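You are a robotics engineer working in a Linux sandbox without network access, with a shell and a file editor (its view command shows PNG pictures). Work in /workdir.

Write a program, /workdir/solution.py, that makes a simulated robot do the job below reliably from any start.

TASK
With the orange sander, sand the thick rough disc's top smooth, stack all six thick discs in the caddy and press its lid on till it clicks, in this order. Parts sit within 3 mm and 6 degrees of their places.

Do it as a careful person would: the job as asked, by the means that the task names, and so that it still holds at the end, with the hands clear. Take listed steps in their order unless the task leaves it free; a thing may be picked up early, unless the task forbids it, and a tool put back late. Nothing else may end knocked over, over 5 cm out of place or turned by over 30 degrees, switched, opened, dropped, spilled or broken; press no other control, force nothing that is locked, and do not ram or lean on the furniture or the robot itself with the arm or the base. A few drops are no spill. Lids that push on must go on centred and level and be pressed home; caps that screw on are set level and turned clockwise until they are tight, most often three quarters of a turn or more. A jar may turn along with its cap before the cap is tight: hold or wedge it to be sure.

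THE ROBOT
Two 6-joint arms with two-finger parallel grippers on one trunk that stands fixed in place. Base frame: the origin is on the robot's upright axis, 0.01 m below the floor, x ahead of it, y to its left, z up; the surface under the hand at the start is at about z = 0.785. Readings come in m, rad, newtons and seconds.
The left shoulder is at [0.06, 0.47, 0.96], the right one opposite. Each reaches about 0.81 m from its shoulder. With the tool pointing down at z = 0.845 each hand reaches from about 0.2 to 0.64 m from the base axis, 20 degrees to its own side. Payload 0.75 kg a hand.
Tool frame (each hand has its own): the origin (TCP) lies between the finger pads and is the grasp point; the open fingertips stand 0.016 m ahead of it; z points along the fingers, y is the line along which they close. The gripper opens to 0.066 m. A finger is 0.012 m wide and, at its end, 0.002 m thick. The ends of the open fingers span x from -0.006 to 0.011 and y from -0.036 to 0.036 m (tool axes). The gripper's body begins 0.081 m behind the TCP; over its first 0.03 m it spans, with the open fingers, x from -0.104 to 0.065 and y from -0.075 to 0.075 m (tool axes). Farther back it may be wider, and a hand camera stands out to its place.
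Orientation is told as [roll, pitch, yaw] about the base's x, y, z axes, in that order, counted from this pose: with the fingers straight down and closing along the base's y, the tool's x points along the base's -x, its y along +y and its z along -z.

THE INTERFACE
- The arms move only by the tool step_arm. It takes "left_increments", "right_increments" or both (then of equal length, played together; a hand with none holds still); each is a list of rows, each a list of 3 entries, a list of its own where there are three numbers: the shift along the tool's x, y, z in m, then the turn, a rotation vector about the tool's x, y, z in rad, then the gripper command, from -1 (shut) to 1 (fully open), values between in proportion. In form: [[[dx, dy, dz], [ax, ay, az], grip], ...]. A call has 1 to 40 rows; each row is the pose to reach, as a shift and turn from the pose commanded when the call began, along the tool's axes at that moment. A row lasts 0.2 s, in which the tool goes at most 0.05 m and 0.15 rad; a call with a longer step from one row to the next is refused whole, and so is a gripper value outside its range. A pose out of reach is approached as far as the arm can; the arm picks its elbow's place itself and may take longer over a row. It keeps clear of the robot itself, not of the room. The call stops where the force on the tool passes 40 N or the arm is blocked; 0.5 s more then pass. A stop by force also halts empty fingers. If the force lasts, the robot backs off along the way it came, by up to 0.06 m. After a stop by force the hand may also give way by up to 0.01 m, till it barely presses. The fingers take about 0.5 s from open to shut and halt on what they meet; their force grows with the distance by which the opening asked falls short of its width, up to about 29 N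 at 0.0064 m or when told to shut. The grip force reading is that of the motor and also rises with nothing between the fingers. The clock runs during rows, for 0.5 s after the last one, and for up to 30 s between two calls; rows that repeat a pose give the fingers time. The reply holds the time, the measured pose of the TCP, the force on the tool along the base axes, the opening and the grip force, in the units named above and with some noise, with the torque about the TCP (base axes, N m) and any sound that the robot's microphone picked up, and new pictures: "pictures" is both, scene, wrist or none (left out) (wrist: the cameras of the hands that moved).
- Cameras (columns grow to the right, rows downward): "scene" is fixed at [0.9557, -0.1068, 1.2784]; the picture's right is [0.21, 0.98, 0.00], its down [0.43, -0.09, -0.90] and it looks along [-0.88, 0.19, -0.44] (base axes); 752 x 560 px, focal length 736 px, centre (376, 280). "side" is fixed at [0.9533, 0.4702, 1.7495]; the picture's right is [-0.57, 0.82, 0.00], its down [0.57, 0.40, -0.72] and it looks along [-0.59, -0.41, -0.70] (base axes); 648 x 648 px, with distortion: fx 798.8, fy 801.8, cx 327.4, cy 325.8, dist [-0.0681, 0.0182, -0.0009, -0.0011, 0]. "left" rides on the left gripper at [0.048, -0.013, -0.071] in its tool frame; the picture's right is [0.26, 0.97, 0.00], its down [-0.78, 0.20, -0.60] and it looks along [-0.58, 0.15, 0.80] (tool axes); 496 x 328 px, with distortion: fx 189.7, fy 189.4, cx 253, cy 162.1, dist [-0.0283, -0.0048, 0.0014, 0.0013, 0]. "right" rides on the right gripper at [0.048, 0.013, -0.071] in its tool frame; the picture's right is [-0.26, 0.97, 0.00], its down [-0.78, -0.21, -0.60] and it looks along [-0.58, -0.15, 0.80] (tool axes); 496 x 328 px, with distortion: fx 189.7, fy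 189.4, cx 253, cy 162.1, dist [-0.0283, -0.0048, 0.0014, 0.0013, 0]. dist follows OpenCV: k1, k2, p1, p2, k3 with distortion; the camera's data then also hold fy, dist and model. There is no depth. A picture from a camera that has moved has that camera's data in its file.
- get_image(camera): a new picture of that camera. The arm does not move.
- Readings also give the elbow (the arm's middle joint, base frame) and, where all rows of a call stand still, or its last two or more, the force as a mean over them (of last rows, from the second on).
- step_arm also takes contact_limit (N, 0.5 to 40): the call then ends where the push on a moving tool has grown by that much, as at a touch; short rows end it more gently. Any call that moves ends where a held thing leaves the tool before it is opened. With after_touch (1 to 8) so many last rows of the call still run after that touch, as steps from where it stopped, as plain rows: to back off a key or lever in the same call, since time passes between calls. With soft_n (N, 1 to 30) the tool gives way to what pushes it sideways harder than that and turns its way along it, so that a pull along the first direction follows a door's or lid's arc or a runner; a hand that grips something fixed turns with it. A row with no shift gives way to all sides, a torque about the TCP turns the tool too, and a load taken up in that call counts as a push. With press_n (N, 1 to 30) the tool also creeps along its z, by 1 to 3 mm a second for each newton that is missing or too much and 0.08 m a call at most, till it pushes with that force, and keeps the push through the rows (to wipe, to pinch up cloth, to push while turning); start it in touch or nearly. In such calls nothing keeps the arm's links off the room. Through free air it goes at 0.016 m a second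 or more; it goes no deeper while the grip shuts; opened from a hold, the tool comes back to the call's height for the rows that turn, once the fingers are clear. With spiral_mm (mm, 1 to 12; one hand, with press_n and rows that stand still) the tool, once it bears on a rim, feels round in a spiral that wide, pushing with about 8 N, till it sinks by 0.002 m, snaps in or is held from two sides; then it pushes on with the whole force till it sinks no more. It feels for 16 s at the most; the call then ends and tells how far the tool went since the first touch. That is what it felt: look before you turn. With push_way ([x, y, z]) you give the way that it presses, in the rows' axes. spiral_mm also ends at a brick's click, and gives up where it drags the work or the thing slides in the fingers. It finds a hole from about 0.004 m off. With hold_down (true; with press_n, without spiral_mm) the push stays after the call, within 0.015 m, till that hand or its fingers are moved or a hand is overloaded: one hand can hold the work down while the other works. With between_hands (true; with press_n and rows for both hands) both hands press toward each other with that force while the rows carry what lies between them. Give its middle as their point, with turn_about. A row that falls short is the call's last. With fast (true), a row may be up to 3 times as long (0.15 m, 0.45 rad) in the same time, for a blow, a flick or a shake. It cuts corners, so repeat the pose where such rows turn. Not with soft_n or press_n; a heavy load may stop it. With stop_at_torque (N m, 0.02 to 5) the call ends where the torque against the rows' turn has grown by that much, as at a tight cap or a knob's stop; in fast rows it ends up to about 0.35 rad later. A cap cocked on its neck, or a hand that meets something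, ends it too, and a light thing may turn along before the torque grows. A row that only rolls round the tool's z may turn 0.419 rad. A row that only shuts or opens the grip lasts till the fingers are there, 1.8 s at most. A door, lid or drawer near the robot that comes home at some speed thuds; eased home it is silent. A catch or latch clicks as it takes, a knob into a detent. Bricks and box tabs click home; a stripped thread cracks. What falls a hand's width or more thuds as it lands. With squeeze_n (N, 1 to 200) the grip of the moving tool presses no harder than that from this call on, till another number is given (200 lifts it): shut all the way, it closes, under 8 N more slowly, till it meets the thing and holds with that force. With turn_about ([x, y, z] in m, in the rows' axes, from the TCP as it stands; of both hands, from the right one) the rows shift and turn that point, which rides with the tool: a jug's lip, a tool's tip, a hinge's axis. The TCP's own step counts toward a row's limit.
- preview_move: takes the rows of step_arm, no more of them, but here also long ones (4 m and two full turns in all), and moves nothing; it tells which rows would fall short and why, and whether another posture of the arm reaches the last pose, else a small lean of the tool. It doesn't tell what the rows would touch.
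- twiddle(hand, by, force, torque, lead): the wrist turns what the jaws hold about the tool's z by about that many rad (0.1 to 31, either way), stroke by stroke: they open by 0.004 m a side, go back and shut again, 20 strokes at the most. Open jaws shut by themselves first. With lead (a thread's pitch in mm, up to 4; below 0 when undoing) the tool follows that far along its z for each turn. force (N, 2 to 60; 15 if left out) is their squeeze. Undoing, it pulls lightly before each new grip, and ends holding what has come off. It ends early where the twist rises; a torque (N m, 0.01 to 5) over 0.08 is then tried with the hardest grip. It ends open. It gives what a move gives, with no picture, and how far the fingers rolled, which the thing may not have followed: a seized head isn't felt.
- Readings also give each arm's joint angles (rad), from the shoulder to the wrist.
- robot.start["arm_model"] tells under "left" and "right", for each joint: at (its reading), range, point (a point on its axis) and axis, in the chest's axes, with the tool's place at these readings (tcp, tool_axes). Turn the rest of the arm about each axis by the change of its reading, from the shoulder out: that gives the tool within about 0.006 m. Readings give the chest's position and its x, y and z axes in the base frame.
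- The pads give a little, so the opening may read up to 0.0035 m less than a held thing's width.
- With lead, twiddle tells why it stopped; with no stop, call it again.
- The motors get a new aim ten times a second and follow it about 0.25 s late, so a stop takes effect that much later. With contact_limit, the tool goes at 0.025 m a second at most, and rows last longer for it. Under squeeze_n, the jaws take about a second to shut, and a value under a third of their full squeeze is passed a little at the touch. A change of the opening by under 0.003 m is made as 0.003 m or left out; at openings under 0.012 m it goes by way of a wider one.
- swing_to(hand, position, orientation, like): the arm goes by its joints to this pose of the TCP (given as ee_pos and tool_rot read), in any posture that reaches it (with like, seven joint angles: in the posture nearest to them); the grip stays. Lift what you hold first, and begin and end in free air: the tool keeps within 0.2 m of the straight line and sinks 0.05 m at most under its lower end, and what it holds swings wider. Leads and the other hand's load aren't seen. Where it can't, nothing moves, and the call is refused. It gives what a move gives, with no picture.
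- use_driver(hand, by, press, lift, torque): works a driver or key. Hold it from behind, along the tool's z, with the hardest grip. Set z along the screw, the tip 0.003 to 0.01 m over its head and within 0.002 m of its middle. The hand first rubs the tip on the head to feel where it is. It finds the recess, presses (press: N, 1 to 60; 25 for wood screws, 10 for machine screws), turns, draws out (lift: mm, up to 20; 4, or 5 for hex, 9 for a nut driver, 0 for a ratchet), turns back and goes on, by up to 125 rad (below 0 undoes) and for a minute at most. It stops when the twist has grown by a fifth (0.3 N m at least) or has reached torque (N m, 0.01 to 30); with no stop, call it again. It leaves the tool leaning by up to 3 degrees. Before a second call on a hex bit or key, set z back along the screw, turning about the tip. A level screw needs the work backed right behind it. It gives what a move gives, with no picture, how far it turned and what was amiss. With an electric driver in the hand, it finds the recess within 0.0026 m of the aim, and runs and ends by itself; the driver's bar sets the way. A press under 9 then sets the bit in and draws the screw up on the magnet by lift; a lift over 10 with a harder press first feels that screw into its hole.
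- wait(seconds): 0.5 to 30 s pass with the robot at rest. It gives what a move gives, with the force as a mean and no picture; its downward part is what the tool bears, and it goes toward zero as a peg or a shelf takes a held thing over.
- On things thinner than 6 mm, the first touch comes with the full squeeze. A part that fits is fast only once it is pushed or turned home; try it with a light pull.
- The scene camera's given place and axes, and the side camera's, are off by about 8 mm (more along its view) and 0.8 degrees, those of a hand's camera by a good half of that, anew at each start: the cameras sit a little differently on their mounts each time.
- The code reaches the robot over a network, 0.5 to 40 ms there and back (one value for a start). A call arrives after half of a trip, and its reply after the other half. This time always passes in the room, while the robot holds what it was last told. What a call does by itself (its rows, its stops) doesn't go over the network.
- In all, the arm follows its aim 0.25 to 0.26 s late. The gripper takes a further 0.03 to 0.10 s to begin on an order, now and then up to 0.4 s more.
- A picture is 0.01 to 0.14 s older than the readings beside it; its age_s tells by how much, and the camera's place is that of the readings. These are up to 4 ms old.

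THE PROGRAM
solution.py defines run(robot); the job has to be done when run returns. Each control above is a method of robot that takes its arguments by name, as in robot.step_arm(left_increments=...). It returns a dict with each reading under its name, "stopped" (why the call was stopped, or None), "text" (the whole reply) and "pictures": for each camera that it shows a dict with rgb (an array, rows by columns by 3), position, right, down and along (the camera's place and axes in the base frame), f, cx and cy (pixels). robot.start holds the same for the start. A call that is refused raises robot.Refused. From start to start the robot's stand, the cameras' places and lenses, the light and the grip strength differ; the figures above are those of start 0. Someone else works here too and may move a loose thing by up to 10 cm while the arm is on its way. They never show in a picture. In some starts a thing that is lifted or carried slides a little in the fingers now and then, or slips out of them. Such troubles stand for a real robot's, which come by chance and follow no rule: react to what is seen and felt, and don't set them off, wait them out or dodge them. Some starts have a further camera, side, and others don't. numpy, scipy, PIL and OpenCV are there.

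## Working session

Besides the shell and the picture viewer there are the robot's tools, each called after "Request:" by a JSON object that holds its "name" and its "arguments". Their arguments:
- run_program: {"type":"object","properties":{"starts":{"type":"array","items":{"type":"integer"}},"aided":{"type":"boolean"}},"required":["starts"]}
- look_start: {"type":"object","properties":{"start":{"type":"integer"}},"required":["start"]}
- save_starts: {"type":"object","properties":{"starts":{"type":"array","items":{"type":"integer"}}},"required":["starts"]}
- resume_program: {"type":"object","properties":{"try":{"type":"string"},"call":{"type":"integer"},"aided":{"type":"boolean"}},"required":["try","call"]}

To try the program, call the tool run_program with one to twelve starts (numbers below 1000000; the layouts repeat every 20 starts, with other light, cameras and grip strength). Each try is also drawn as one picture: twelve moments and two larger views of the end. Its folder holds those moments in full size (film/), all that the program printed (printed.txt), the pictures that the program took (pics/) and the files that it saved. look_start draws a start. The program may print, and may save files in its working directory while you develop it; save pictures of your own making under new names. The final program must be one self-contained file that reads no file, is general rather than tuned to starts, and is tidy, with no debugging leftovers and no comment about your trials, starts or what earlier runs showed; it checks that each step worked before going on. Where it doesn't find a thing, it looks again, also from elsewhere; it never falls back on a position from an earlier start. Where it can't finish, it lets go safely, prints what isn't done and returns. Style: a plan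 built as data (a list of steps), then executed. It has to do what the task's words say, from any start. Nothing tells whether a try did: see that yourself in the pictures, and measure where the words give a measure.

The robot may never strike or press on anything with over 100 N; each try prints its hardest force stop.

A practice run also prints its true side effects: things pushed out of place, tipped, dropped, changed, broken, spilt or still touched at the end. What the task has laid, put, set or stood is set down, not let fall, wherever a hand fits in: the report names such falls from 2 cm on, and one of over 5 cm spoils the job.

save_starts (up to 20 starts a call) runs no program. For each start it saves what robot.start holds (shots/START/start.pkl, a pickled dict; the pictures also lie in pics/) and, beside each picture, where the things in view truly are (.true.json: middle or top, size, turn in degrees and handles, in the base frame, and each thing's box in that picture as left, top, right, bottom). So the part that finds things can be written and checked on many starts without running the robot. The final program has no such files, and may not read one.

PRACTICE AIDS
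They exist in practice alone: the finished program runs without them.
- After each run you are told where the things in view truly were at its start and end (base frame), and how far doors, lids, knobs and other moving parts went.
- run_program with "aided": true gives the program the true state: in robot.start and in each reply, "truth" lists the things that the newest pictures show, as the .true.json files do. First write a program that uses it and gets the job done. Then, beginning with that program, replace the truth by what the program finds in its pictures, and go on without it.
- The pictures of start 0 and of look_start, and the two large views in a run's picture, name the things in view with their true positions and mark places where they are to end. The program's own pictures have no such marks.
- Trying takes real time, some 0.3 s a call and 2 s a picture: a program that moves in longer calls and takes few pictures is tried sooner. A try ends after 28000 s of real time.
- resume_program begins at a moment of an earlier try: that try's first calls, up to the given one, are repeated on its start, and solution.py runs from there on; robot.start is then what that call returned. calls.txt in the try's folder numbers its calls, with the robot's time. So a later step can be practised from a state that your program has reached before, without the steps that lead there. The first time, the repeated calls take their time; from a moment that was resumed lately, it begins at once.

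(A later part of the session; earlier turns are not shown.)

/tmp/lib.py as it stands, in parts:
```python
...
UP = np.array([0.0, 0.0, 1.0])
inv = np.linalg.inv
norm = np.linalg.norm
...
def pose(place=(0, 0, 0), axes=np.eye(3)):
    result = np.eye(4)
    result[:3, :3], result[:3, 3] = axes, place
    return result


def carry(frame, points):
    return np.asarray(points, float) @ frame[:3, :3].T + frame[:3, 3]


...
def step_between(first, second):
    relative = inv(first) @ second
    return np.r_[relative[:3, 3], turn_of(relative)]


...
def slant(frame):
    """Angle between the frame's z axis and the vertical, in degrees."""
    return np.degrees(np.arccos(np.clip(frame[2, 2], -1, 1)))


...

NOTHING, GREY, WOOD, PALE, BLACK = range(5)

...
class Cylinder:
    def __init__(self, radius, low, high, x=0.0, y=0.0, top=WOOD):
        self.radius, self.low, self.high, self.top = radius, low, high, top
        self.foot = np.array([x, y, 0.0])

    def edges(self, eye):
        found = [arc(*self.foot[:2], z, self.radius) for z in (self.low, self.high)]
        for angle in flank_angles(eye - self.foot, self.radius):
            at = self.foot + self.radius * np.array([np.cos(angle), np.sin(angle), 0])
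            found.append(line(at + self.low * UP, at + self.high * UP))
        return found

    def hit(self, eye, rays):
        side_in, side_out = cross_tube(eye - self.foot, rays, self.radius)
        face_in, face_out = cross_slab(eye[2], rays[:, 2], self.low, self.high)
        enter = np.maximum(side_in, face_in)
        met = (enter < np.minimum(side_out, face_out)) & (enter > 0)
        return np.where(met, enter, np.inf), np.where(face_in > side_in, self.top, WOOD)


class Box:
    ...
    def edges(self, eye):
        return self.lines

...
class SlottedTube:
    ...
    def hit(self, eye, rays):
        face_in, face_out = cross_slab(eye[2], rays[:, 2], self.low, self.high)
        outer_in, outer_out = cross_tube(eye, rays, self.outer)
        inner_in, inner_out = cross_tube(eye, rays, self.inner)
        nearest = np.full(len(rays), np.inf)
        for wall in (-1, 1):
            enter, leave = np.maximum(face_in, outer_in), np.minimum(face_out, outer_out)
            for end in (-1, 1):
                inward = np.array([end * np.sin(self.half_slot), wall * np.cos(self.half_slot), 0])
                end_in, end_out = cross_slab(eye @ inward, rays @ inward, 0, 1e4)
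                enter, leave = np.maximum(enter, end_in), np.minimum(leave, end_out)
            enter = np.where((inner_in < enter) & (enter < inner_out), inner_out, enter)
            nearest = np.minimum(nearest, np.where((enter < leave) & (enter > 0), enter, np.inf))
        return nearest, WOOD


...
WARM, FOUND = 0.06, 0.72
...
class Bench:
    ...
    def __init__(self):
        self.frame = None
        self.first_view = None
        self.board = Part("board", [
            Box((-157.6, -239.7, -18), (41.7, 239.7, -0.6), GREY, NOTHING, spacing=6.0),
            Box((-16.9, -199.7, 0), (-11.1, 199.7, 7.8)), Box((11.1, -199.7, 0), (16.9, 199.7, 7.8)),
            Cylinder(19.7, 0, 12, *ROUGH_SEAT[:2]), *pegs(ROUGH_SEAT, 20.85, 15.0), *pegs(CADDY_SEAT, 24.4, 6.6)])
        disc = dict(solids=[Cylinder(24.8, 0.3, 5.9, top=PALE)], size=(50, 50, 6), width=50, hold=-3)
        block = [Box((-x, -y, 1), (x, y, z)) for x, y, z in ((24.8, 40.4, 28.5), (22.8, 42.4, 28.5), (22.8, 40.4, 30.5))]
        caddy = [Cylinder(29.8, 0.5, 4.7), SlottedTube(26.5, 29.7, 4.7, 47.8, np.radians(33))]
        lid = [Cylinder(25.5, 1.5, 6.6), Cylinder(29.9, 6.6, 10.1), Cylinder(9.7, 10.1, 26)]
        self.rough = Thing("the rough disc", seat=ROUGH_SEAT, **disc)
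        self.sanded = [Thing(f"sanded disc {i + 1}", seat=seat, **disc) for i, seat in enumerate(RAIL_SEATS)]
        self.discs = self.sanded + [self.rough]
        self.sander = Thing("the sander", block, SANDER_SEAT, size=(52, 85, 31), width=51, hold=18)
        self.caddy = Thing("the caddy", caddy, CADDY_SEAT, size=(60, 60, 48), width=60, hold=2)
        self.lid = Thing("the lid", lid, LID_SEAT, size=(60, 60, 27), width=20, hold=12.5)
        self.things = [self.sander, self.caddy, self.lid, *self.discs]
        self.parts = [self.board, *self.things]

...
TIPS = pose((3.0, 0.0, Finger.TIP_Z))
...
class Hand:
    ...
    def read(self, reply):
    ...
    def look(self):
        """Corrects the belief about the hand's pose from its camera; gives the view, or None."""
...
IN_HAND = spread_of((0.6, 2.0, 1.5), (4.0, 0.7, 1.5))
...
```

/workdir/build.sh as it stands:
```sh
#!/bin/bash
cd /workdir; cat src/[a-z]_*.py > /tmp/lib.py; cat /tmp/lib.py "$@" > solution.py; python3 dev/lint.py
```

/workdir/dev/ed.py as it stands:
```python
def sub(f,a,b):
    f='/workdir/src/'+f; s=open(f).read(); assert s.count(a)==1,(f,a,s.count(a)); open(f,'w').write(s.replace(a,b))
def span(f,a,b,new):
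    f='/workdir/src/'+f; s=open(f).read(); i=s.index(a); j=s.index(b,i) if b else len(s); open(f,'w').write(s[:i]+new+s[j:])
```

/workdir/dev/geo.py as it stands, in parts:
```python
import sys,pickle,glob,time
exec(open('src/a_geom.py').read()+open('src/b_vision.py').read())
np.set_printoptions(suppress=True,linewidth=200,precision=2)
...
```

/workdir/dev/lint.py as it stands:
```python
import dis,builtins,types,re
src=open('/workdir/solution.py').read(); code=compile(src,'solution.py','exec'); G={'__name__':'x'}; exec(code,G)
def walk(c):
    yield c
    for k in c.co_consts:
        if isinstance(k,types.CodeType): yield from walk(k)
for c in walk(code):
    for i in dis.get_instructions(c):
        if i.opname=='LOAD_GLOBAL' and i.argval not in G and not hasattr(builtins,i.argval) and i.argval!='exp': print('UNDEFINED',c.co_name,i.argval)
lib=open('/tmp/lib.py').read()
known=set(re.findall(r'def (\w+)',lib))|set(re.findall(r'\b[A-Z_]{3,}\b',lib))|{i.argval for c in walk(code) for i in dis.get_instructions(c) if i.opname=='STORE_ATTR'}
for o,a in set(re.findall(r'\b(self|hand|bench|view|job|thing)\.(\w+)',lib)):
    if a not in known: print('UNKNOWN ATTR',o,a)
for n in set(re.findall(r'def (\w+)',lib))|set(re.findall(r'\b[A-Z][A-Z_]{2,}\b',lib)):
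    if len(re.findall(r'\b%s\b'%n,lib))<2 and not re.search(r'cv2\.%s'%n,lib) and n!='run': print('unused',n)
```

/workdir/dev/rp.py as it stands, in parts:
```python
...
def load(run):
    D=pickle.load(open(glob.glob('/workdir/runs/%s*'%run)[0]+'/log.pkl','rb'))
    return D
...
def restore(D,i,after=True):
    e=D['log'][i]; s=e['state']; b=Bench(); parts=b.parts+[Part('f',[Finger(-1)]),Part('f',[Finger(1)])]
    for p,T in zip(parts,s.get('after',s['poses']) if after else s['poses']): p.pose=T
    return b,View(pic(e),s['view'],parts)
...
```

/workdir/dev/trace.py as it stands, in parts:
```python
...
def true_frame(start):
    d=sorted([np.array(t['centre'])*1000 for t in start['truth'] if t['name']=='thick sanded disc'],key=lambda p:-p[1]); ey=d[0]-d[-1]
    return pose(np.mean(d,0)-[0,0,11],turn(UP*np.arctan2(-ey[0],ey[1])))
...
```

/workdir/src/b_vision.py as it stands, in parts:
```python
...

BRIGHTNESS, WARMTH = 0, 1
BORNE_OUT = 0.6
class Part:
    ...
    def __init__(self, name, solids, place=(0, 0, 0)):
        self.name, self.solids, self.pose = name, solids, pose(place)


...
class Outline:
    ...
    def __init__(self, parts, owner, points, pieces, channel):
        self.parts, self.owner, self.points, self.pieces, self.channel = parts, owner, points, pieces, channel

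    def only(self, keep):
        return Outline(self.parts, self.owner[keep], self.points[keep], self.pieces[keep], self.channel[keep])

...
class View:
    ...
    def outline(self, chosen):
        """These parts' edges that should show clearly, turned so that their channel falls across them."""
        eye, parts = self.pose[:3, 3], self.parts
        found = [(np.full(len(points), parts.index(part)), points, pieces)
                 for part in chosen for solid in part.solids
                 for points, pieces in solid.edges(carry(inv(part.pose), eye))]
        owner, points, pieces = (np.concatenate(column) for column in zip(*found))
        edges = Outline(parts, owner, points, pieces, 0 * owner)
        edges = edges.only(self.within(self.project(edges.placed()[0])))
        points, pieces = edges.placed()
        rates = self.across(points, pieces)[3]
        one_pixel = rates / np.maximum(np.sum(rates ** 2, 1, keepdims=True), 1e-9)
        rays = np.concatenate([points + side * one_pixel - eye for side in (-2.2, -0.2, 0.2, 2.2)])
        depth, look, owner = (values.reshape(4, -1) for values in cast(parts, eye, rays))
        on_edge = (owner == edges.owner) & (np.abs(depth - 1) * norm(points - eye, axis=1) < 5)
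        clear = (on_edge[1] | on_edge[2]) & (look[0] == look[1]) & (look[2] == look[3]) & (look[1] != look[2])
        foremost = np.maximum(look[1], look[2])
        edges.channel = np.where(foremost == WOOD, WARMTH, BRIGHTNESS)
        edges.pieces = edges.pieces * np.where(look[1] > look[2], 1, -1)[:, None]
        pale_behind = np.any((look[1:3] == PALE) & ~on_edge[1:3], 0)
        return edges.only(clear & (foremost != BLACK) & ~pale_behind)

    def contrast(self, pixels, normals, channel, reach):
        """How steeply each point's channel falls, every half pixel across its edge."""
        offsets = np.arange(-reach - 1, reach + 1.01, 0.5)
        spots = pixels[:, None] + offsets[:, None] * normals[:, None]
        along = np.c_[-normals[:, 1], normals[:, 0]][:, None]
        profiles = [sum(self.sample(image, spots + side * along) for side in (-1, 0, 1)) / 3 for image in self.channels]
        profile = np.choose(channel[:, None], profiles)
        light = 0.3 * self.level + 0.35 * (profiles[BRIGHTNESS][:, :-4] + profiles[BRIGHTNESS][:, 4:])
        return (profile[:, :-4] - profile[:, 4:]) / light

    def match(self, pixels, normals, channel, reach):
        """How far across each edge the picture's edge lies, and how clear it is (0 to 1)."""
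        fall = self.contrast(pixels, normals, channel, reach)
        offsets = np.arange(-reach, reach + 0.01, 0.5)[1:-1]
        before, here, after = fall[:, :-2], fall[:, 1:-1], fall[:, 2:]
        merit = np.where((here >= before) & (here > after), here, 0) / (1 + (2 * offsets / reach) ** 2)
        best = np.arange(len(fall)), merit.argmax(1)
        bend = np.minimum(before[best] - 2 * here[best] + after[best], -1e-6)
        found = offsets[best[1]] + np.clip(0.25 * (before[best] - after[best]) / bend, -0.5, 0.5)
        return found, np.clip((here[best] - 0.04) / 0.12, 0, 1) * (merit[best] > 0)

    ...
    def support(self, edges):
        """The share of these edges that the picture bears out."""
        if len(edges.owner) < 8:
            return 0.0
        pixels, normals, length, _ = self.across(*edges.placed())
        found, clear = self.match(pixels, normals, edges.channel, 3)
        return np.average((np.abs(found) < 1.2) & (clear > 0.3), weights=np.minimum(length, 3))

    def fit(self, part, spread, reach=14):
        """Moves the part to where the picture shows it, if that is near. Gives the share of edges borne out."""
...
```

View /workdir/v/z.png

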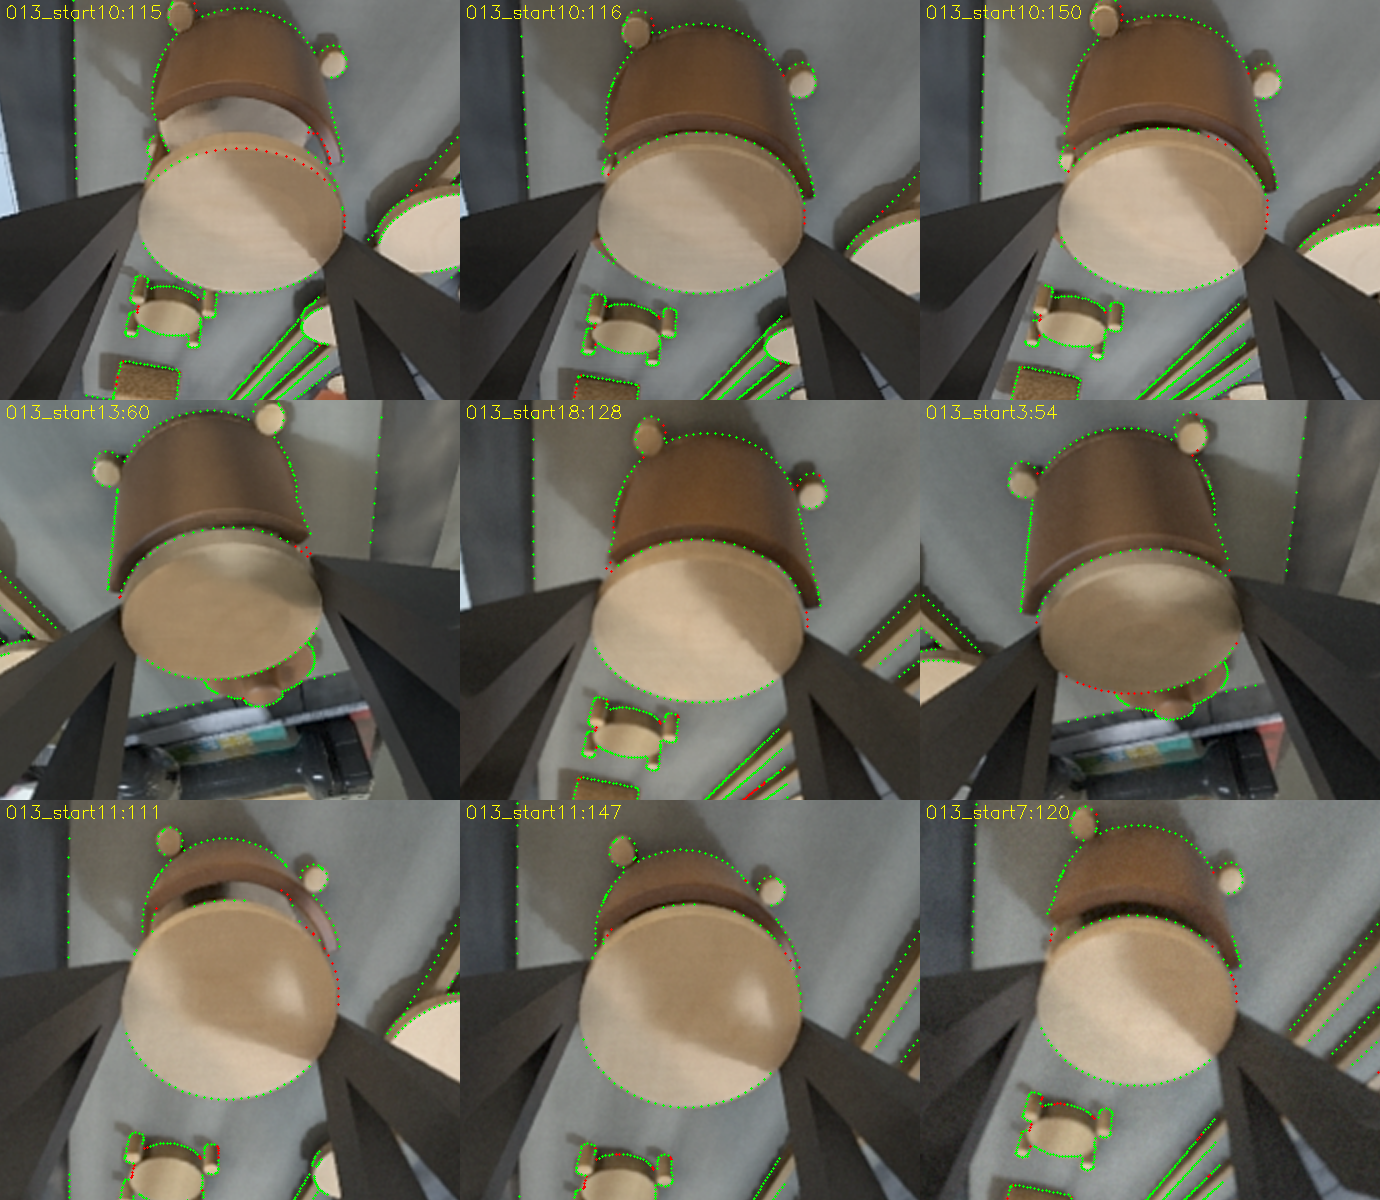

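```bash
cd /workdir/dev && cat > /tmp/e.py <<'EOF'
from ed import *
sub('a_geom.py','NOTHING, GREY, WOOD, PALE, BLACK = range(5)','NOTHING, GREY, BROWN, WOOD, PALE, BLACK = range(6)')
sub('a_geom.py','''    def __init__(self, radius, low, high, x=0.0, y=0.0, top=WOOD):
        self.radius, self.low, self.high, self.top = radius, low, high, top
''','''    def __init__(self, radius, low, high, x=0.0, y=0.0, top=WOOD, sides=WOOD):
        self.radius, self.low, self.high = radius, low, high
        self.top, self.sides = top, sides
''')
sub('a_geom.py','np.where(face_in > side_in, self.top, WOOD)','np.where(face_in > side_in, self.top, self.sides)')
sub('a_geom.py','        return nearest, WOOD','        return nearest, BROWN')
sub('b_vision.py','''        foremost = np.maximum(look[1], look[2])
        edges.channel = np.where(foremost == WOOD, WARMTH, BRIGHTNESS)
''','''        hindmost, foremost = np.sort(look[1:3], 0)
        edges.channel = np.where((hindmost <= GREY) & np.isin(foremost, (BROWN, WOOD)), WARMTH, BRIGHTNESS)
''')
sub('c_bench.py','caddy = [Cylinder(29.8, 0.5, 4.7), ','caddy = [Cylinder(29.8, 0.5, 4.7, top=BROWN, sides=BROWN), ')
EOF
cp /tmp/lib.py /tmp/lib_old.py; python3 /tmp/e.py 2>&1 || PYTHONPATH=. python3 /tmp/e.py; cd .. && ./build.sh dev/trace.py
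cat > dev/slid.py <<'EOF'
import sys; from rp import *
from multiprocessing import Pool
def one(run):
    D=load(run); out=[]; grip=None; n=0; sup=[]
    TB=true_frame(D['start'])
    for i,e in enumerate(D['log']):
        s=e.get('state')
        if not s: continue
        if not s['held']: grip=None; continue
        b,v=restore(D,i,after=False); th=[t for t in b.things if t.name==s['held']][0]
        tips=v.pose@inv(s['mount'])@TIPS
        if grip is None: grip=inv(tips)@th.pose
        g0=grip; th.pose=tips@grip; n+=1
        s0=support=v.support(v.outline([th])); sup.append(s0)
        for spread, reach in ((0.25 * IN_HAND, 6), (IN_HAND, 16), (3 * IN_HAND, 45)):
            if support < 0.8:
                better = v.fit(th, spread, reach)
                if better > max(FOUND, support + 0.15): grip, support = inv(tips) @ th.pose, better
                th.pose=tips@grip
        d=step_between(g0,grip)*[1,1,1,57,57,57]
        nm,mid={'the sander':('orange sander',15.5),'the lid':('caddy lid',13.5),'the rough disc':('thick rough disc',3)}.get(th.name,('thick sanded disc',3))
        c=[(carry(inv(TB),1000*np.array(t['centre']))-mid*UP,t.get('tilt')) for t in e['o'].get('truth',[]) if t['name']==nm]
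        p,t=min(c,key=lambda c:norm(c[0]-th.pose[:3,3])) if c else (th.pose[:3,3],0)
        if abs(d).max()>2 or abs(slant(th.pose)-t)>3: out.append('%s:%d %s s %.2f>%.2f d %s err %s slant %.0f true %s'%(run,i,th.name,s0,support,d.round(1),(th.pose[:3,3]-p).round(1),slant(th.pose),t))
    return '\n'.join(out+['%s n=%d support pct %s'%(run,n,np.percentile(sup,[0,5,25,50]))])
if __name__=='__main__':
    runs=[r.split('/')[-1] for a in sys.argv[1:] for r in sorted(glob.glob('/workdir/runs/%s*'%a))]
    print('\n'.join(Pool(6).map(one,runs)))
EOF
cd dev; sed -i "s#glob.glob('/workdir/runs/%s\*'%run)\[0\]#sorted(glob.glob('/workdir/runs/%s*'%run))[0]#" rp.py; nproc; OMP_NUM_THREADS=1 python3 slid.py 013 | sed 's/  */ /g'
```

```text
Traceback (most recent call last):
  File "/tmp/e.py", line 1, in <module>
    from ed import *
ModuleNotFoundError: No module named 'ed'
2
013_start10:33 the rough disc s 0.89>0.89 d [-0. -0. -0. 0. -0. 0.] err [-0. -0.4 -0.8] slant 0 true 179
013_start10:34 the rough disc s 0.99>0.99 d [-0. -0. -0. 0. -0. 0.] err [ 0.4 0.5 -0.2] slant 0 true 180
013_start10:35 the rough disc s 0.96>0.96 d [-0. -0. -0. 0. -0. 0.] err [-0.4 -0. -0.4] slant 0 true 180
013_start10:49 the rough disc s 0.65>0.83 d [ 0.1 -0.1 -0.5 -1.7 -0. -0. ] err [ 0.1 0.1 -1.5] slant 2 true 180
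013_start10:50 the rough disc s 0.92>0.92 d [0. 0. 0. 0. 0. 0.] err [ 0.3 -0.9 -0.7] slant 1 true 179
013_start10:51 the rough disc s 0.76>0.76 d [0. 0. 0. 0. 0. 0.] err [ 0.2 -0.2 -1.3] slant 1 true 179
013_start10:52 the rough disc s 0.81>0.81 d [0. 0. 0. 0. 0. 0.] err [ 0.2 -0.6 -0.9] slant 1 true 179
013_start10:53 the rough disc s 0.69>0.69 d [0. 0. 0. 0. 0. 0.] err [ 0.4 0.2 -0.9] slant 0 true 179
013_start10:54 the rough disc s 0.73>0.73 d [0. 0. 0. 0. 0. 0.] err [ 0.2 -0.4 -1.3] slant 1 true 179
013_start10:55 the rough disc s 0.84>0.84 d [0. 0. 0. 0. 0. 0.] err [-0.4 0.3 -1.1] slant 1 true 179
013_start10:56 the rough disc s 0.94>0.94 d [0. 0. 0. 0. 0. 0.] err [ 0.3 0.4 -0.9] slant 2 true 180
013_start10:57 the rough disc s 0.79>0.79 d [0. 0. 0. 0. 0. 0.] err [-0.3 -0.4 -0.9] slant 2 true 179
013_start10:58 the rough disc s 0.12>0.12 d [0. 0. 0. 0. 0. 0.] err [ 0.5 -0.2 -1.4] slant 2 true 179
013_start10:84 sanded disc 5 s 0.67>0.83 d [-0.3 2.3 0.3 -4.5 0.1 0. ] err [-0.1 1.8 -0.7] slant 4 true 1
013_start10:85 sanded disc 5 s 0.67>0.67 d [ 0. 0. 0. -0. 0. -0.] err [ 0.1 1.8 -0.3] slant 4 true 1
013_start10:86 sanded disc 5 s 0.65>0.65 d [ 0. 0. 0. -0. 0. -0.] err [-0.6 2.2 -0.2] slant 4 true 1
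013_start10:89 sanded disc 5 s 0.59>0.75 d [-1.5 2.9 2. -1.4 -1.5 -0. ] err [-2.1 5.8 1.1] slant 5 true 2
013_start10:91 sanded disc 5 s 0.38>0.93 d [ 1.6 -6.4 -3.3 6.7 1.1 -0.2] err [-0.1 -1. -1.8] slant 2 true 2
013_start10:117 sanded disc 4 s 0.60>0.79 d [-0.4 2.4 0.3 -4.3 -0.2 0. ] err [-0.8 2.4 0.2] slant 1 true 5
013_start10:118 sanded disc 4 s 0.72>0.72 d [-0. 0. 0. -0. 0. -0.] err [-0.7 2.9 -0.1] slant 1 true 5
013_start10:119 sanded disc 4 s 0.75>0.75 d [-0. 0. 0. -0. 0. -0.] err [-0.4 2.8 -0.1] slant 1 true 5
013_start10:120 sanded disc 4 s 0.80>0.80 d [-0. 0. 0. -0. 0. -0.] err [ 0.2 3.2 -0.2] slant 1 true 5
013_start10:121 sanded disc 4 s 0.90>0.90 d [-0. 0. 0. -0. 0. -0.] err [-0.3 2.1 0.7] slant 2 true 6
013_start10:122 sanded disc 4 s 0.96>0.96 d [-0. 0. 0. -0. 0. -0.] err [-0.4 2.8 -0.4] slant 4 true 0
013_start10:150 sanded disc 3 s 0.68>0.84 d [-0.3 2.3 0.2 -4.3 -0.2 -0. ] err [-0.1 2.5 -0. ] slant 4 true 0
013_start10:151 sanded disc 3 s 0.71>0.71 d [ 0. -0. 0. -0. 0. 0.] err [-0.5 2.6 0.1] slant 1 true 5
013_start10:152 sanded disc 3 s 0.84>0.84 d [ 0. -0. 0. -0. 0. 0.] err [-1. 3. -0.1] slant 1 true 5
013_start10:153 sanded disc 3 s 0.97>0.97 d [ 0. -0. 0. -0. 0. 0.] err [-0.5 2.1 -0.2] slant 4 true 0
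013_start10 n=72 support pct [0.12 0.48 0.72 0.82]
013_start11:48 the rough disc s 0.74>0.74 d [-0. 0. 0. 0. 0. 0.] err [-0.4 0.8 -0.5] slant 1 true 179
013_start11:49 the rough disc s 0.62>0.85 d [ 0.1 -0.7 -0.4 -1.3 -0.2 -0. ] err [-0.2 -0.2 -0.7] slant 1 true 180
013_start11:50 the rough disc s 0.74>0.74 d [ 0. 0. 0. -0. 0. -0.] err [ 0. -0.3 -0.4] slant 1 true 180
013_start11:51 the rough disc s 0.77>0.77 d [ 0. 0. 0. -0. 0. -0.] err [ 0.2 0.1 -0.2] slant 1 true 180
013_start11:52 the rough disc s 0.79>0.79 d [ 0. 0. 0. -0. 0. -0.] err [-0.1 -0.4 -0.5] slant 1 true 180
013_start11:53 the rough disc s 0.68>0.68 d [ 0. 0. 0. -0. 0. -0.] err [ 0.3 0. -0.2] slant 1 true 180
013_start11:54 the rough disc s 0.60>0.60 d [ 0. 0. 0. -0. 0. -0.] err [ 0.4 0. -0.3] slant 2 true 180
013_start11:55 the rough disc s 0.62>0.62 d [ 0. 0. 0. -0. 0. -0.] err [0.1 0.3 0.1] slant 1 true 179
013_start11:82 sanded disc 5 s 0.70>0.91 d [-0. 0.1 -0.6 -2.6 -0.7 0.2] err [ 0.1 -0.8 -1.3] slant 3 true 0
013_start11:84 sanded disc 5 s 0.76>1.00 d [ 0.1 -0.8 0.1 2.8 0.2 0. ] err [-0. -0. -0.7] slant 3 true 3
013_start11:111 sanded disc 4 s 0.69>0.85 d [-0. 0.8 0. -2.9 -0. -0. ] err [-0. 0.8 0.3] slant 3 true 0
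013_start11:113 sanded disc 4 s 0.78>0.95 d [-0.1 -0.6 -0.8 -0.8 -0.6 0. ] err [-0. 0.3 -0.4] slant 2 true 5
013_start11:136 sanded disc 2 s 0.77>1.00 d [-0.2 0.2 -0.5 -2.7 -0.2 0. ] err [-0.8 0.2 -0.8] slant 4 true 1
013_start11:147 sanded disc 1 s 0.62>0.96 d [-0.3 0.3 -0.8 -4.7 -0.2 -0. ] err [-0.7 0.3 -1.3] slant 5 true 1
013_start11:148 sanded disc 1 s 0.96>0.96 d [ 0. 0. 0. -0. 0. 0.] err [-0.7 0.3 -1.6] slant 0 true 5
013_start11:149 sanded disc 1 s 1.00>1.00 d [ 0. 0. 0. -0. 0. 0.] err [-0.3 -0.2 -1.2] slant 0 true 5
013_start11:150 sanded disc 1 s 0.77>1.00 d [ 0. -0.5 -0. 1.1 0. -0. ] err [-0.4 0.3 -1.8] slant 1 true 5
013_start11 n=60 support pct [0.51 0.6 0.73 0.78]
013_start13:24 the sander s 0.08>0.94 d [ 0. -0.5 -3.7 -0.3 0.1 -0.2] err [-0. -0.2 0.1] slant 1 true 1
013_start13:44 the rough disc s 0.76>0.76 d [ 0. 0. 0. 0. 0. -0.] err [-0.7 -1.3 -0.4] slant 1 true 178
013_start13:45 the rough disc s 0.76>0.76 d [ 0. 0. 0. 0. 0. -0.] err [ 0.2 -0.5 0.2] slant 0 true 179
013_start13:46 the rough disc s 0.14>0.14 d [ 0. 0. 0. 0. 0. -0.] err [-0.7 -1.6 1.9] slant 0 true 178
013_start13:47 the rough disc s 0.00>0.97 d [ 0. 0.5 -0.5 0.8 0. -0. ] err [-0.1 -0.4 1. ] slant 2 true 179
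013_start13:48 the rough disc s 0.84>0.84 d [-0. -0. 0. 0. -0. -0.] err [ 0.1 -0.6 1.1] slant 2 true 179
013_start13:49 the rough disc s 0.43>0.43 d [-0. -0. 0. 0. -0. -0.] err [-0.1 -0.6 1.2] slant 2 true 179
013_start13:125 sanded disc 2 s 0.69>0.97 d [ 0. -0.1 -1.1 -3.6 -0.5 0.2] err [-0.2 -0.5 -0.8] slant 3 true 1
013_start13:127 sanded disc 2 s 0.82>0.82 d [-0. 0. 0. -0. -0. -0.] err [-0.3 -0.2 -1.3] slant 1 true 5
013_start13:128 sanded disc 2 s 0.83>0.83 d [-0. 0. 0. -0. -0. -0.] err [-0.4 -0.3 -0.8] slant 1 true 5
013_start13:129 sanded disc 2 s 0.77>0.98 d [-0.1 0.3 0.1 -0.7 -0. -0. ] err [-0.1 0.5 -0.8] slant 1 true 5
013_start13:130 sanded disc 2 s 0.72>0.95 d [ 0.2 -1.3 -0.1 4.4 0.2 -0. ] err [ 0.2 -0.7 -0.6] slant 5 true 5
013_start13:140 sanded disc 1 s 0.72>0.96 d [-0.4 0.2 -0.9 -4.6 -1.7 0.2] err [-0.5 -0.8 -1.4] slant 6 true 1
013_start13:142 sanded disc 1 s 0.98>0.98 d [ 0. -0. 0. -0. 0. -0.] err [-1.1 -0.2 -0.9] slant 1 true 5
013_start13:143 sanded disc 1 s 0.98>0.98 d [ 0. -0. 0. -0. 0. -0.] err [-0.3 -0.2 -1.4] slant 1 true 5
013_start13:144 sanded disc 1 s 0.97>0.97 d [ 0. -0. 0. -0. 0. -0.] err [-0.9 -0.2 -1.3] slant 1 true 5
013_start13:145 sanded disc 1 s 0.98>0.98 d [ 0. -0. 0. -0. 0. -0.] err [-0.4 -0. -1.1] slant 1 true 5
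013_start13:146 sanded disc 1 s 0.98>0.98 d [ 0. -0. 0. -0. 0. -0.] err [-1. -0.6 -1.3] slant 1 true 5
013_start13:147 sanded disc 1 s 0.85>0.85 d [ 0. -0. 0. -0. 0. -0.] err [-0. -0.8 -0.8] slant 1 true 5
013_start13 n=65 support pct [0. 0.2 0.73 0.83]
013_start18:44 the rough disc s 0.77>0.77 d [ 0. 0. 0. 0. 0. -0.] err [-0.5 0.3 -0.2] slant 1 true 178
013_start18:45 the rough disc s 0.75>0.75 d [ 0. 0. 0. 0. 0. -0.] err [-0.4 -0.2 -0.2] slant 0 true 180
013_start18:46 the rough disc s 0.72>0.72 d [ 0. 0. 0. 0. 0. -0.] err [-0.6 -0. 0.2] slant 0 true 180
013_start18:47 the rough disc s 1.00>1.00 d [ 0. 0. 0. 0. 0. -0.] err [-0.8 -0.5 0. ] slant 1 true 179
013_start18:48 the rough disc s 0.68>0.90 d [-0.1 -0.2 0.1 0.4 0.1 0. ] err [-0.4 -0.2 0.1] slant 1 true 179
013_start18:49 the rough disc s 0.11>0.11 d [ 0. -0. 0. -0. -0. 0.] err [-0. -0.7 0.3] slant 1 true 179
013_start18:75 sanded disc 5 s 0.65>0.84 d [ 0.1 -0.6 -0.8 -2.6 0.1 -0.3] err [ 0.3 -0.1 -0.2] slant 3 true 2
013_start18:76 sanded disc 5 s 0.76>0.76 d [ 0. -0. 0. 0. -0. 0.] err [-0.4 -0.1 -1.1] slant 2 true 6
013_start18:77 sanded disc 5 s 0.52>0.83 d [ 0.1 -1. -0.3 4.6 0. 0. ] err [-0.5 -0.1 -1.3] slant 6 true 6
013_start18:104 sanded disc 4 s 0.56>0.72 d [-0.2 1.4 0.6 -3.1 0. -0. ] err [-1. 0.7 -0.1] slant 2 true 1
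013_start18:105 sanded disc 4 s 0.60>0.84 d [-0.2 -0.5 -0.7 -0.5 -0.4 0. ] err [-0.1 0.1 -0.6] slant 4 true 0
013_start18:106 sanded disc 4 s 0.69>0.69 d [ 0. 0. 0. -0. -0. 0.] err [-0.6 0.4 -0.6] slant 0 true 4
013_start18:107 sanded disc 4 s 0.54>0.85 d [ 0.5 -1. -0.2 4.7 0.2 -0. ] err [ 0.1 0.4 -0.5] slant 5 true 4
013_start18:128 sanded disc 2 s 0.73>0.90 d [-0.7 2.2 0.1 -4.4 -0.4 -0. ] err [-1.1 1.5 0.1] slant 4 true 1
013_start18:129 sanded disc 2 s 0.75>0.75 d [ 0. 0. 0. 0. -0. -0.] err [-1.2 1.6 -0.1] slant 1 true 4
013_start18:130 sanded disc 2 s 0.75>0.75 d [ 0. 0. 0. 0. -0. -0.] err [-1.1 2. -0.4] slant 0 true 4
013_start18:131 sanded disc 2 s 0.78>0.78 d [ 0. 0. 0. 0. -0. -0.] err [-0.4 2.6 -0. ] slant 0 true 4
013_start18:132 sanded disc 2 s 0.81>0.81 d [ 0. 0. 0. 0. -0. -0.] err [-1. 2.9 0.4] slant 0 true 5
013_start18:133 sanded disc 2 s 0.90>0.90 d [ 0. 0. 0. 0. -0. -0.] err [-0.4 2.2 -0. ] slant 4 true 0
013_start18:140 sanded disc 1 s 0.56>0.83 d [-0.1 0.9 -0.1 -3.3 -0.2 -0. ] err [-0.9 1.4 -0.6] slant 4 true 0
013_start18:143 sanded disc 1 s 0.84>0.84 d [ 0. 0. 0. 0. -0. 0.] err [-1. 1. 0.1] slant 0 true 4
013_start18:144 sanded disc 1 s 0.71>0.94 d [ 0.3 -1.6 -0.6 3.2 0.2 -0. ] err [ 0.3 -0.4 -0.5] slant 3 true 4
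013_start18 n=56 support pct [0.11 0.53 0.7 0.76]
013_start3:33 the rough disc s 0.67>0.67 d [ 0. -0. 0. 0. 0. -0.] err [0.7 1.1 0.7] slant 1 true 179
013_start3:34 the rough disc s 0.74>0.74 d [ 0. -0. 0. 0. 0. -0.] err [0.8 1.3 0.3] slant 0 true 180
013_start3:35 the rough disc s 0.73>0.73 d [ 0. -0. 0. 0. 0. -0.] err [0.6 1.3 0.6] slant 0 true 180
013_start3:36 the rough disc s 0.72>0.72 d [ 0. -0. 0. 0. 0. -0.] err [0.1 0.3 0.7] slant 0 true 180
013_start3:37 the rough disc s 0.71>0.71 d [ 0. -0. 0. 0. 0. -0.] err [0.8 0.4 0.4] slant 0 true 180
013_start3:38 the rough disc s 0.72>0.72 d [ 0. -0. 0. 0. 0. -0.] err [0.6 0.6 0.5] slant 0 true 180
013_start3:39 the rough disc s 0.69>0.69 d [ 0. -0. 0. 0. 0. -0.] err [0.6 0.6 0.2] slant 0 true 180
013_start3:40 the rough disc s 0.71>0.71 d [ 0. -0. 0. 0. 0. -0.] err [ 0.5 0.7 -0.1] slant 0 true 180
013_start3:41 the rough disc s 0.68>0.68 d [ 0. -0. 0. 0. 0. -0.] err [ 0.6 0.8 -0.5] slant 0 true 180
013_start3:42 the rough disc s 0.71>0.71 d [ 0. -0. 0. 0. 0. -0.] err [-0. 0.3 0.1] slant 0 true 180
013_start3:43 the rough disc s 0.55>0.55 d [ 0. -0. 0. 0. 0. -0.] err [ 0.2 0.6 -0.1] slant 0 true 180
013_start3:44 the rough disc s 0.94>0.94 d [ 0. -0. 0. 0. 0. -0.] err [0.5 1. 0.4] slant 0 true 180
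013_start3:45 the rough disc s 0.93>0.93 d [ 0. -0. 0. 0. 0. -0.] err [0.4 1.1 0.1] slant 0 true 180
013_start3:46 the rough disc s 0.00>0.00 d [ 0. -0. 0. 0. 0. -0.] err [1.2 0.6 0.7] slant 0 true 180
013_start3:54 sanded disc 5 s 0.57>0.73 d [ 0.2 2.8 0.4 -4.7 -0.2 -0. ] err [ 0.8 -0.7 0.3] slant 4 true 1
013_start3:55 sanded disc 5 s 0.60>0.60 d [ 0. 0. 0. 0. -0. -0.] err [ 0.7 -0.7 0.4] slant 0 true 5
013_start3:56 sanded disc 5 s 0.61>0.61 d [ 0. 0. 0. 0. -0. -0.] err [ 0.4 -0.9 -0.2] slant 0 true 5
013_start3:57 sanded disc 5 s 0.58>0.58 d [ 0. 0. 0. 0. -0. -0.] err [ 1.1 -1.3 -0.2] slant 0 true 5
013_start3:59 sanded disc 5 s 0.10>0.94 d [-0.1 -1.5 0.8 -5.7 0. -0. ] err [1.1 0.5 0.4] slant 6 true 6
013_start3 n=64 support pct [0. 0.35 0.66 0.8 ]
013_start7:33 the rough disc s 0.86>0.86 d [ 0. 0. 0. -0. 0. -0.] err [-0.1 -0.4 0.6] slant 0 true 179
013_start7:34 the rough disc s 0.84>0.84 d [ 0. 0. 0. -0. 0. -0.] err [-0.4 -0.9 0.6] slant 0 true 179
013_start7:35 the rough disc s 0.80>0.80 d [ 0. 0. 0. -0. 0. -0.] err [-0.2 -0.8 0.2] slant 0 true 180
013_start7:36 the rough disc s 0.76>0.76 d [ 0. 0. 0. -0. 0. -0.] err [-0.6 -0.9 -0.4] slant 0 true 180
013_start7:37 the rough disc s 0.83>0.83 d [ 0. 0. 0. -0. 0. -0.] err [-1. -0.4 0.1] slant 0 true 180
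013_start7:38 the rough disc s 0.61>0.61 d [ 0. 0. 0. -0. 0. -0.] err [-1. -0.3 0.3] slant 0 true 180
013_start7:39 the rough disc s 0.84>0.84 d [ 0. 0. 0. -0. 0. -0.] err [-0.7 -0.3 0.7] slant 0 true 180
013_start7:40 the rough disc s 0.91>0.91 d [ 0. 0. 0. -0. 0. -0.] err [-0.3 -0.8 0.8] slant 1 true 179
013_start7:41 the rough disc s 0.00>0.00 d [ 0. 0. 0. -0. 0. -0.] err [-0.4 -0.9 0.9] slant 1 true 179
013_start7:120 sanded disc 1 s 0.72>0.89 d [-0.4 1.9 0.2 -4.5 -0.4 -0.1] err [-0.3 1.8 0.6] slant 5 true 0
013_start7:121 sanded disc 1 s 0.87>0.87 d [ 0. 0. -0. -0. -0. 0.] err [-0.6 2. 0.5] slant 1 true 5
013_start7:122 sanded disc 1 s 0.87>0.87 d [ 0. 0. -0. -0. -0. 0.] err [-0.7 2.2 -0.1] slant 1 true 5
013_start7:123 sanded disc 1 s 0.89>0.89 d [ 0. 0. -0. -0. -0. 0.] err [0.4 1.4 0.9] slant 0 true 5
013_start7 n=69 support pct [0. 0.71 0.76 0.84]
```

```bash
cd /workdir/dev && cat > /tmp/e.py <<'EOF'
from ed import *
sub('b_vision.py','BRIGHTNESS, WARMTH = 0, 1','BRIGHTNESS, WARMTH, EITHER = 0, 1, -1')
span('b_vision.py','        clear = (on_edge[1]','    def contrast','''        clear = (on_edge[1] | on_edge[2]) & (look[0] == look[1]) & (look[2] == look[3]) & (look[1] != look[2])
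        hindmost, foremost = np.sort(look[1:3], 0)
        edges.channel = np.where((hindmost <= GREY) & np.isin(foremost, (BROWN, WOOD)), WARMTH, BRIGHTNESS)
        edges.pieces = edges.pieces * np.where(look[1] > look[2], 1, -1)[:, None]
        pale_behind = np.any((look[1:3] == PALE) & ~on_edge[1:3], 0)
        keep = clear & ~pale_behind
        import os
        M=os.environ.get('M','')
        if len(chosen)==1:
            own = owner == edges.owner
            sil = (own[0]==own[1]) & (own[2]==own[3]) & (own[1]!=own[2]) & (on_edge[1] | on_edge[2])
            if 'a' in M: edges.channel[~keep]=EITHER; keep = keep | sil
            if 'b' in M: keep = keep & sil
            if 'c' in M: edges.channel[:]=EITHER
        return edges.only(keep & (foremost != BLACK))

''')
span('b_vision.py','        profile = np.choose','    def match','''        light = 0.3 * self.level + 0.35 * (profiles[BRIGHTNESS][:, :-4] + profiles[BRIGHTNESS][:, 4:])
        falls = [(profile[:, :-4] - profile[:, 4:]) / light for profile in profiles]
        return np.choose(channel[:, None], falls + [norm(falls, axis=0)], mode="wrap")

''')
EOF
PYTHONPATH=. python3 /tmp/e.py; cd .. && ./build.sh dev/trace.py; cd dev
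python3 - <<'EOF'
s=open('slid.py').read()
i=s.index("        if abs(d).max()>2 or")
s=s[:i]+'''        t=min(t,180-t)
        out.append((run,i,th.name,s0,support,d,th.pose[:3,3]-p,slant(th.pose),t))
    return out
if __name__=='__main__':
    runs=[r.split('/')[-1] for a in sys.argv[1:] for r in sorted(glob.glob('/workdir/runs/%s*'%a))]
    R=sum(Pool(2).map(one,runs),[])
    import os
    for r in R:
        if abs(r[5]).max()>2 and os.environ.get('V'): print('%s:%d %s s %.2f>%.2f d %s err %s slant %.0f true %s'%(*r[:5],r[5].round(1),r[6].round(1),*r[7:]))
    for k in ('disc','sander','lid'):
        Q=[r for r in R if k in r[2]]
        print(k,len(Q),'slides',sum(abs(r[5]).max()>2 for r in Q),'support',np.percentile([r[3] for r in Q],[5,10,25,50]),'xy err',np.percentile([norm(r[6][:2]) for r in Q],[50,90,100]),'z',np.percentile([abs(r[6][2]) for r in Q],[50,90,100]),'slant',np.percentile([abs(r[7]-r[8]) for r in Q],[50,90,100]))
'''
open('slid.py','w').write(s)
EOF
for m in x a b ab abc; do echo M=$m; M=$m OMP_NUM_THREADS=1 python3 slid.py 013 | sed 's/  */ /g'; done
```

```text
M=x
disc 267 slides 23 support [0.39 0.56 0.7 0.76] xy err [0.9 2.19 6.58] z [0.44 1.12 1.93] slant [0.64 3.83 5. ]
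sander 77 slides 1 support [0.7 0.75 0.83 0.89] xy err [0.68 1.2 3. ] z [0.37 0.91 1.46] slant [0.44 0.87 2.92]
lid 42 slides 0 support [0.74 0.75 0.8 0.91] xy err [0.66 1.56 2.1 ] z [0.34 0.73 0.93] slant [0.25 0.74 0.98]
M=a
disc 267 slides 7 support [0.51 0.63 0.7 0.78] xy err [0.72 1.59 3.42] z [0.44 0.97 2.65] slant [0.43 1.5 5.9 ]
sander 77 slides 1 support [0.7 0.77 0.82 0.89] xy err [0.7 1.2 3. ] z [0.38 0.92 1.46] slant [0.43 0.86 2.92]
lid 42 slides 0 support [0.72 0.75 0.8 0.9 ] xy err [0.66 1.56 2.1 ] z [0.34 0.73 0.93] slant [0.25 0.74 0.98]
M=b
disc 267 slides 10 support [0.47 0.59 0.78 0.91] xy err [0.81 1.9 3.3 ] z [0.42 0.96 2.58] slant [0.39 1.28 5.33]
sander 77 slides 1 support [0.7 0.75 0.83 0.89] xy err [0.68 1.2 3. ] z [0.37 0.91 1.46] slant [0.44 0.87 2.92]
lid 42 slides 0 support [0.74 0.75 0.8 0.91] xy err [0.66 1.56 2.1 ] z [0.34 0.73 0.93] slant [0.25 0.74 0.98]
M=ab
disc 267 slides 8 support [0.41 0.59 0.78 0.9 ] xy err [0.81 2.11 4.76] z [0.38 0.86 1.63] slant [0.46 1.87 7.32]
sander 77 slides 1 support [0.7 0.77 0.82 0.89] xy err [0.7 1.2 3. ] z [0.38 0.92 1.46] slant [0.43 0.86 2.92]
lid 42 slides 0 support [0.72 0.75 0.8 0.9 ] xy err [0.66 1.56 2.1 ] z [0.34 0.73 0.93] slant [0.25 0.74 0.98]
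M=abc
disc 267 slides 8 support [0.66 0.77 0.86 0.94] xy err [0.76 2.21 5.19] z [0.39 0.9 1.63] slant [ 0.46 1.67 12.5 ]
sander 77 slides 1 support [0.71 0.77 0.82 0.89] xy err [0.73 1.2 3. ] z [0.45 0.92 1.48] slant [0.43 0.74 2.92]
lid 42 slides 0 support [0.84 0.84 0.89 0.95] xy err [0.66 1.56 2.1 ] z [0.34 0.73 0.93] slant [0.25 0.74 0.98]
```

```bash
cd /workdir/dev && for m in a abc; do echo M=$m; V=1 M=$m OMP_NUM_THREADS=1 python3 slid.py 013 | sed 's/  */ /g'; done
```

```text
M=a
013_start13:24 the sander s 0.18>0.96 d [ 0. -0.5 -3.6 -0.4 0. -0.1] err [-0.1 -0.2 0.1] slant 1 true 1
013_start13:46 the rough disc s 0.19>0.74 d [ 0.2 0.3 -2. -3.3 0.5 0. ] err [-0.5 -1.3 -0.1] slant 4 true 2
013_start13:146 sanded disc 1 s 0.80>0.96 d [ 0.1 -0.5 -1.7 -5.7 -0.5 0.1] err [-0.6 -1.4 -2.6] slant 3 true 5
013_start18:75 sanded disc 5 s 0.64>0.79 d [-0.1 1.1 0.5 -4.5 -0. 0. ] err [0.2 0.6 0.8] slant 2 true 2
013_start18:76 sanded disc 5 s 0.57>0.78 d [ 0.1 -1.1 -0.7 2.4 -0. -0. ] err [-0.4 -0.5 -0.8] slant 6 true 6
013_start18:106 sanded disc 4 s 0.67>0.83 d [-0.1 2. 1.4 -2.8 0.8 -0.3] err [-0.3 1.4 0.9] slant 1 true 4
013_start18:107 sanded disc 4 s 0.70>0.87 d [ 0.6 -3. -3. 1.6 0.2 -0.1] err [ 0.4 -0.5 -1.9] slant 3 true 4
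013_start3:59 sanded disc 5 s 0.14>0.93 d [ 0. -1.4 0.9 -3.4 -0.1 -0. ] err [ 1.3 3.2 -0.1] slant 0 true 6
disc 267 slides 7 support [0.51 0.63 0.7 0.78] xy err [0.72 1.59 3.42] z [0.44 0.97 2.65] slant [0.43 1.5 5.9 ]
sander 77 slides 1 support [0.7 0.77 0.82 0.89] xy err [0.7 1.2 3. ] z [0.38 0.92 1.46] slant [0.43 0.86 2.92]
lid 42 slides 0 support [0.72 0.75 0.8 0.9 ] xy err [0.66 1.56 2.1 ] z [0.34 0.73 0.93] slant [0.25 0.74 0.98]
M=abc
013_start13:24 the sander s 0.25>0.93 d [-0. -0.7 -3.4 -0.5 0.1 -0.1] err [-0.1 -0.2 0. ] slant 1 true 1
013_start18:46 the rough disc s 0.78>0.94 d [ 0.9 -1.7 0.3 3.8 0.8 0.2] err [ 0.3 -1.7 0.6] slant 4 true 0
013_start18:107 sanded disc 4 s 0.71>0.86 d [ 0.1 -0.6 -0.2 2.4 0.2 0. ] err [ 0.2 -0. -0.6] slant 6 true 4
013_start3:43 the rough disc s 0.78>1.00 d [-0.4 -3.1 -0.5 3.7 -0.3 0. ] err [ 1.1 4.6 -1. ] slant 4 true 0
013_start3:58 sanded disc 5 s 0.28>0.82 d [-0.4 -2.2 0.2 -1.7 -0.5 -0. ] err [ 1. 4.1 -0.9] slant 3 true 1
013_start7:35 the rough disc s 0.75>0.93 d [-0.9 -2.6 0.1 4. -0.3 0. ] err [0.7 1.8 0.3] slant 4 true 0
013_start7:50 sanded disc 5 s 0.65>0.85 d [-0.7 -2.2 0.4 3.1 0. 0. ] err [0.5 3.4 0.1] slant 4 true 1
013_start7:64 sanded disc 4 s 0.72>0.90 d [-1.2 -2.8 -0.2 6. -0.1 0. ] err [0.6 1.8 0.5] slant 6 true 0
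013_start7:65 sanded disc 4 s 0.78>0.94 d [ 0.2 -1.8 -0.4 6.1 -0.2 -0. ] err [ 1. 3.7 -0. ] slant 12 true 0
disc 267 slides 8 support [0.66 0.77 0.86 0.94] xy err [0.76 2.21 5.19] z [0.39 0.9 1.63] slant [ 0.46 1.67 12.5 ]
sander 77 slides 1 support [0.71 0.77 0.82 0.89] xy err [0.73 1.2 3. ] z [0.45 0.92 1.48] slant [0.43 0.74 2.92]
lid 42 slides 0 support [0.84 0.84 0.89 0.95] xy err [0.66 1.56 2.1 ] z [0.34 0.73 0.93] slant [0.25 0.74 0.98]
```

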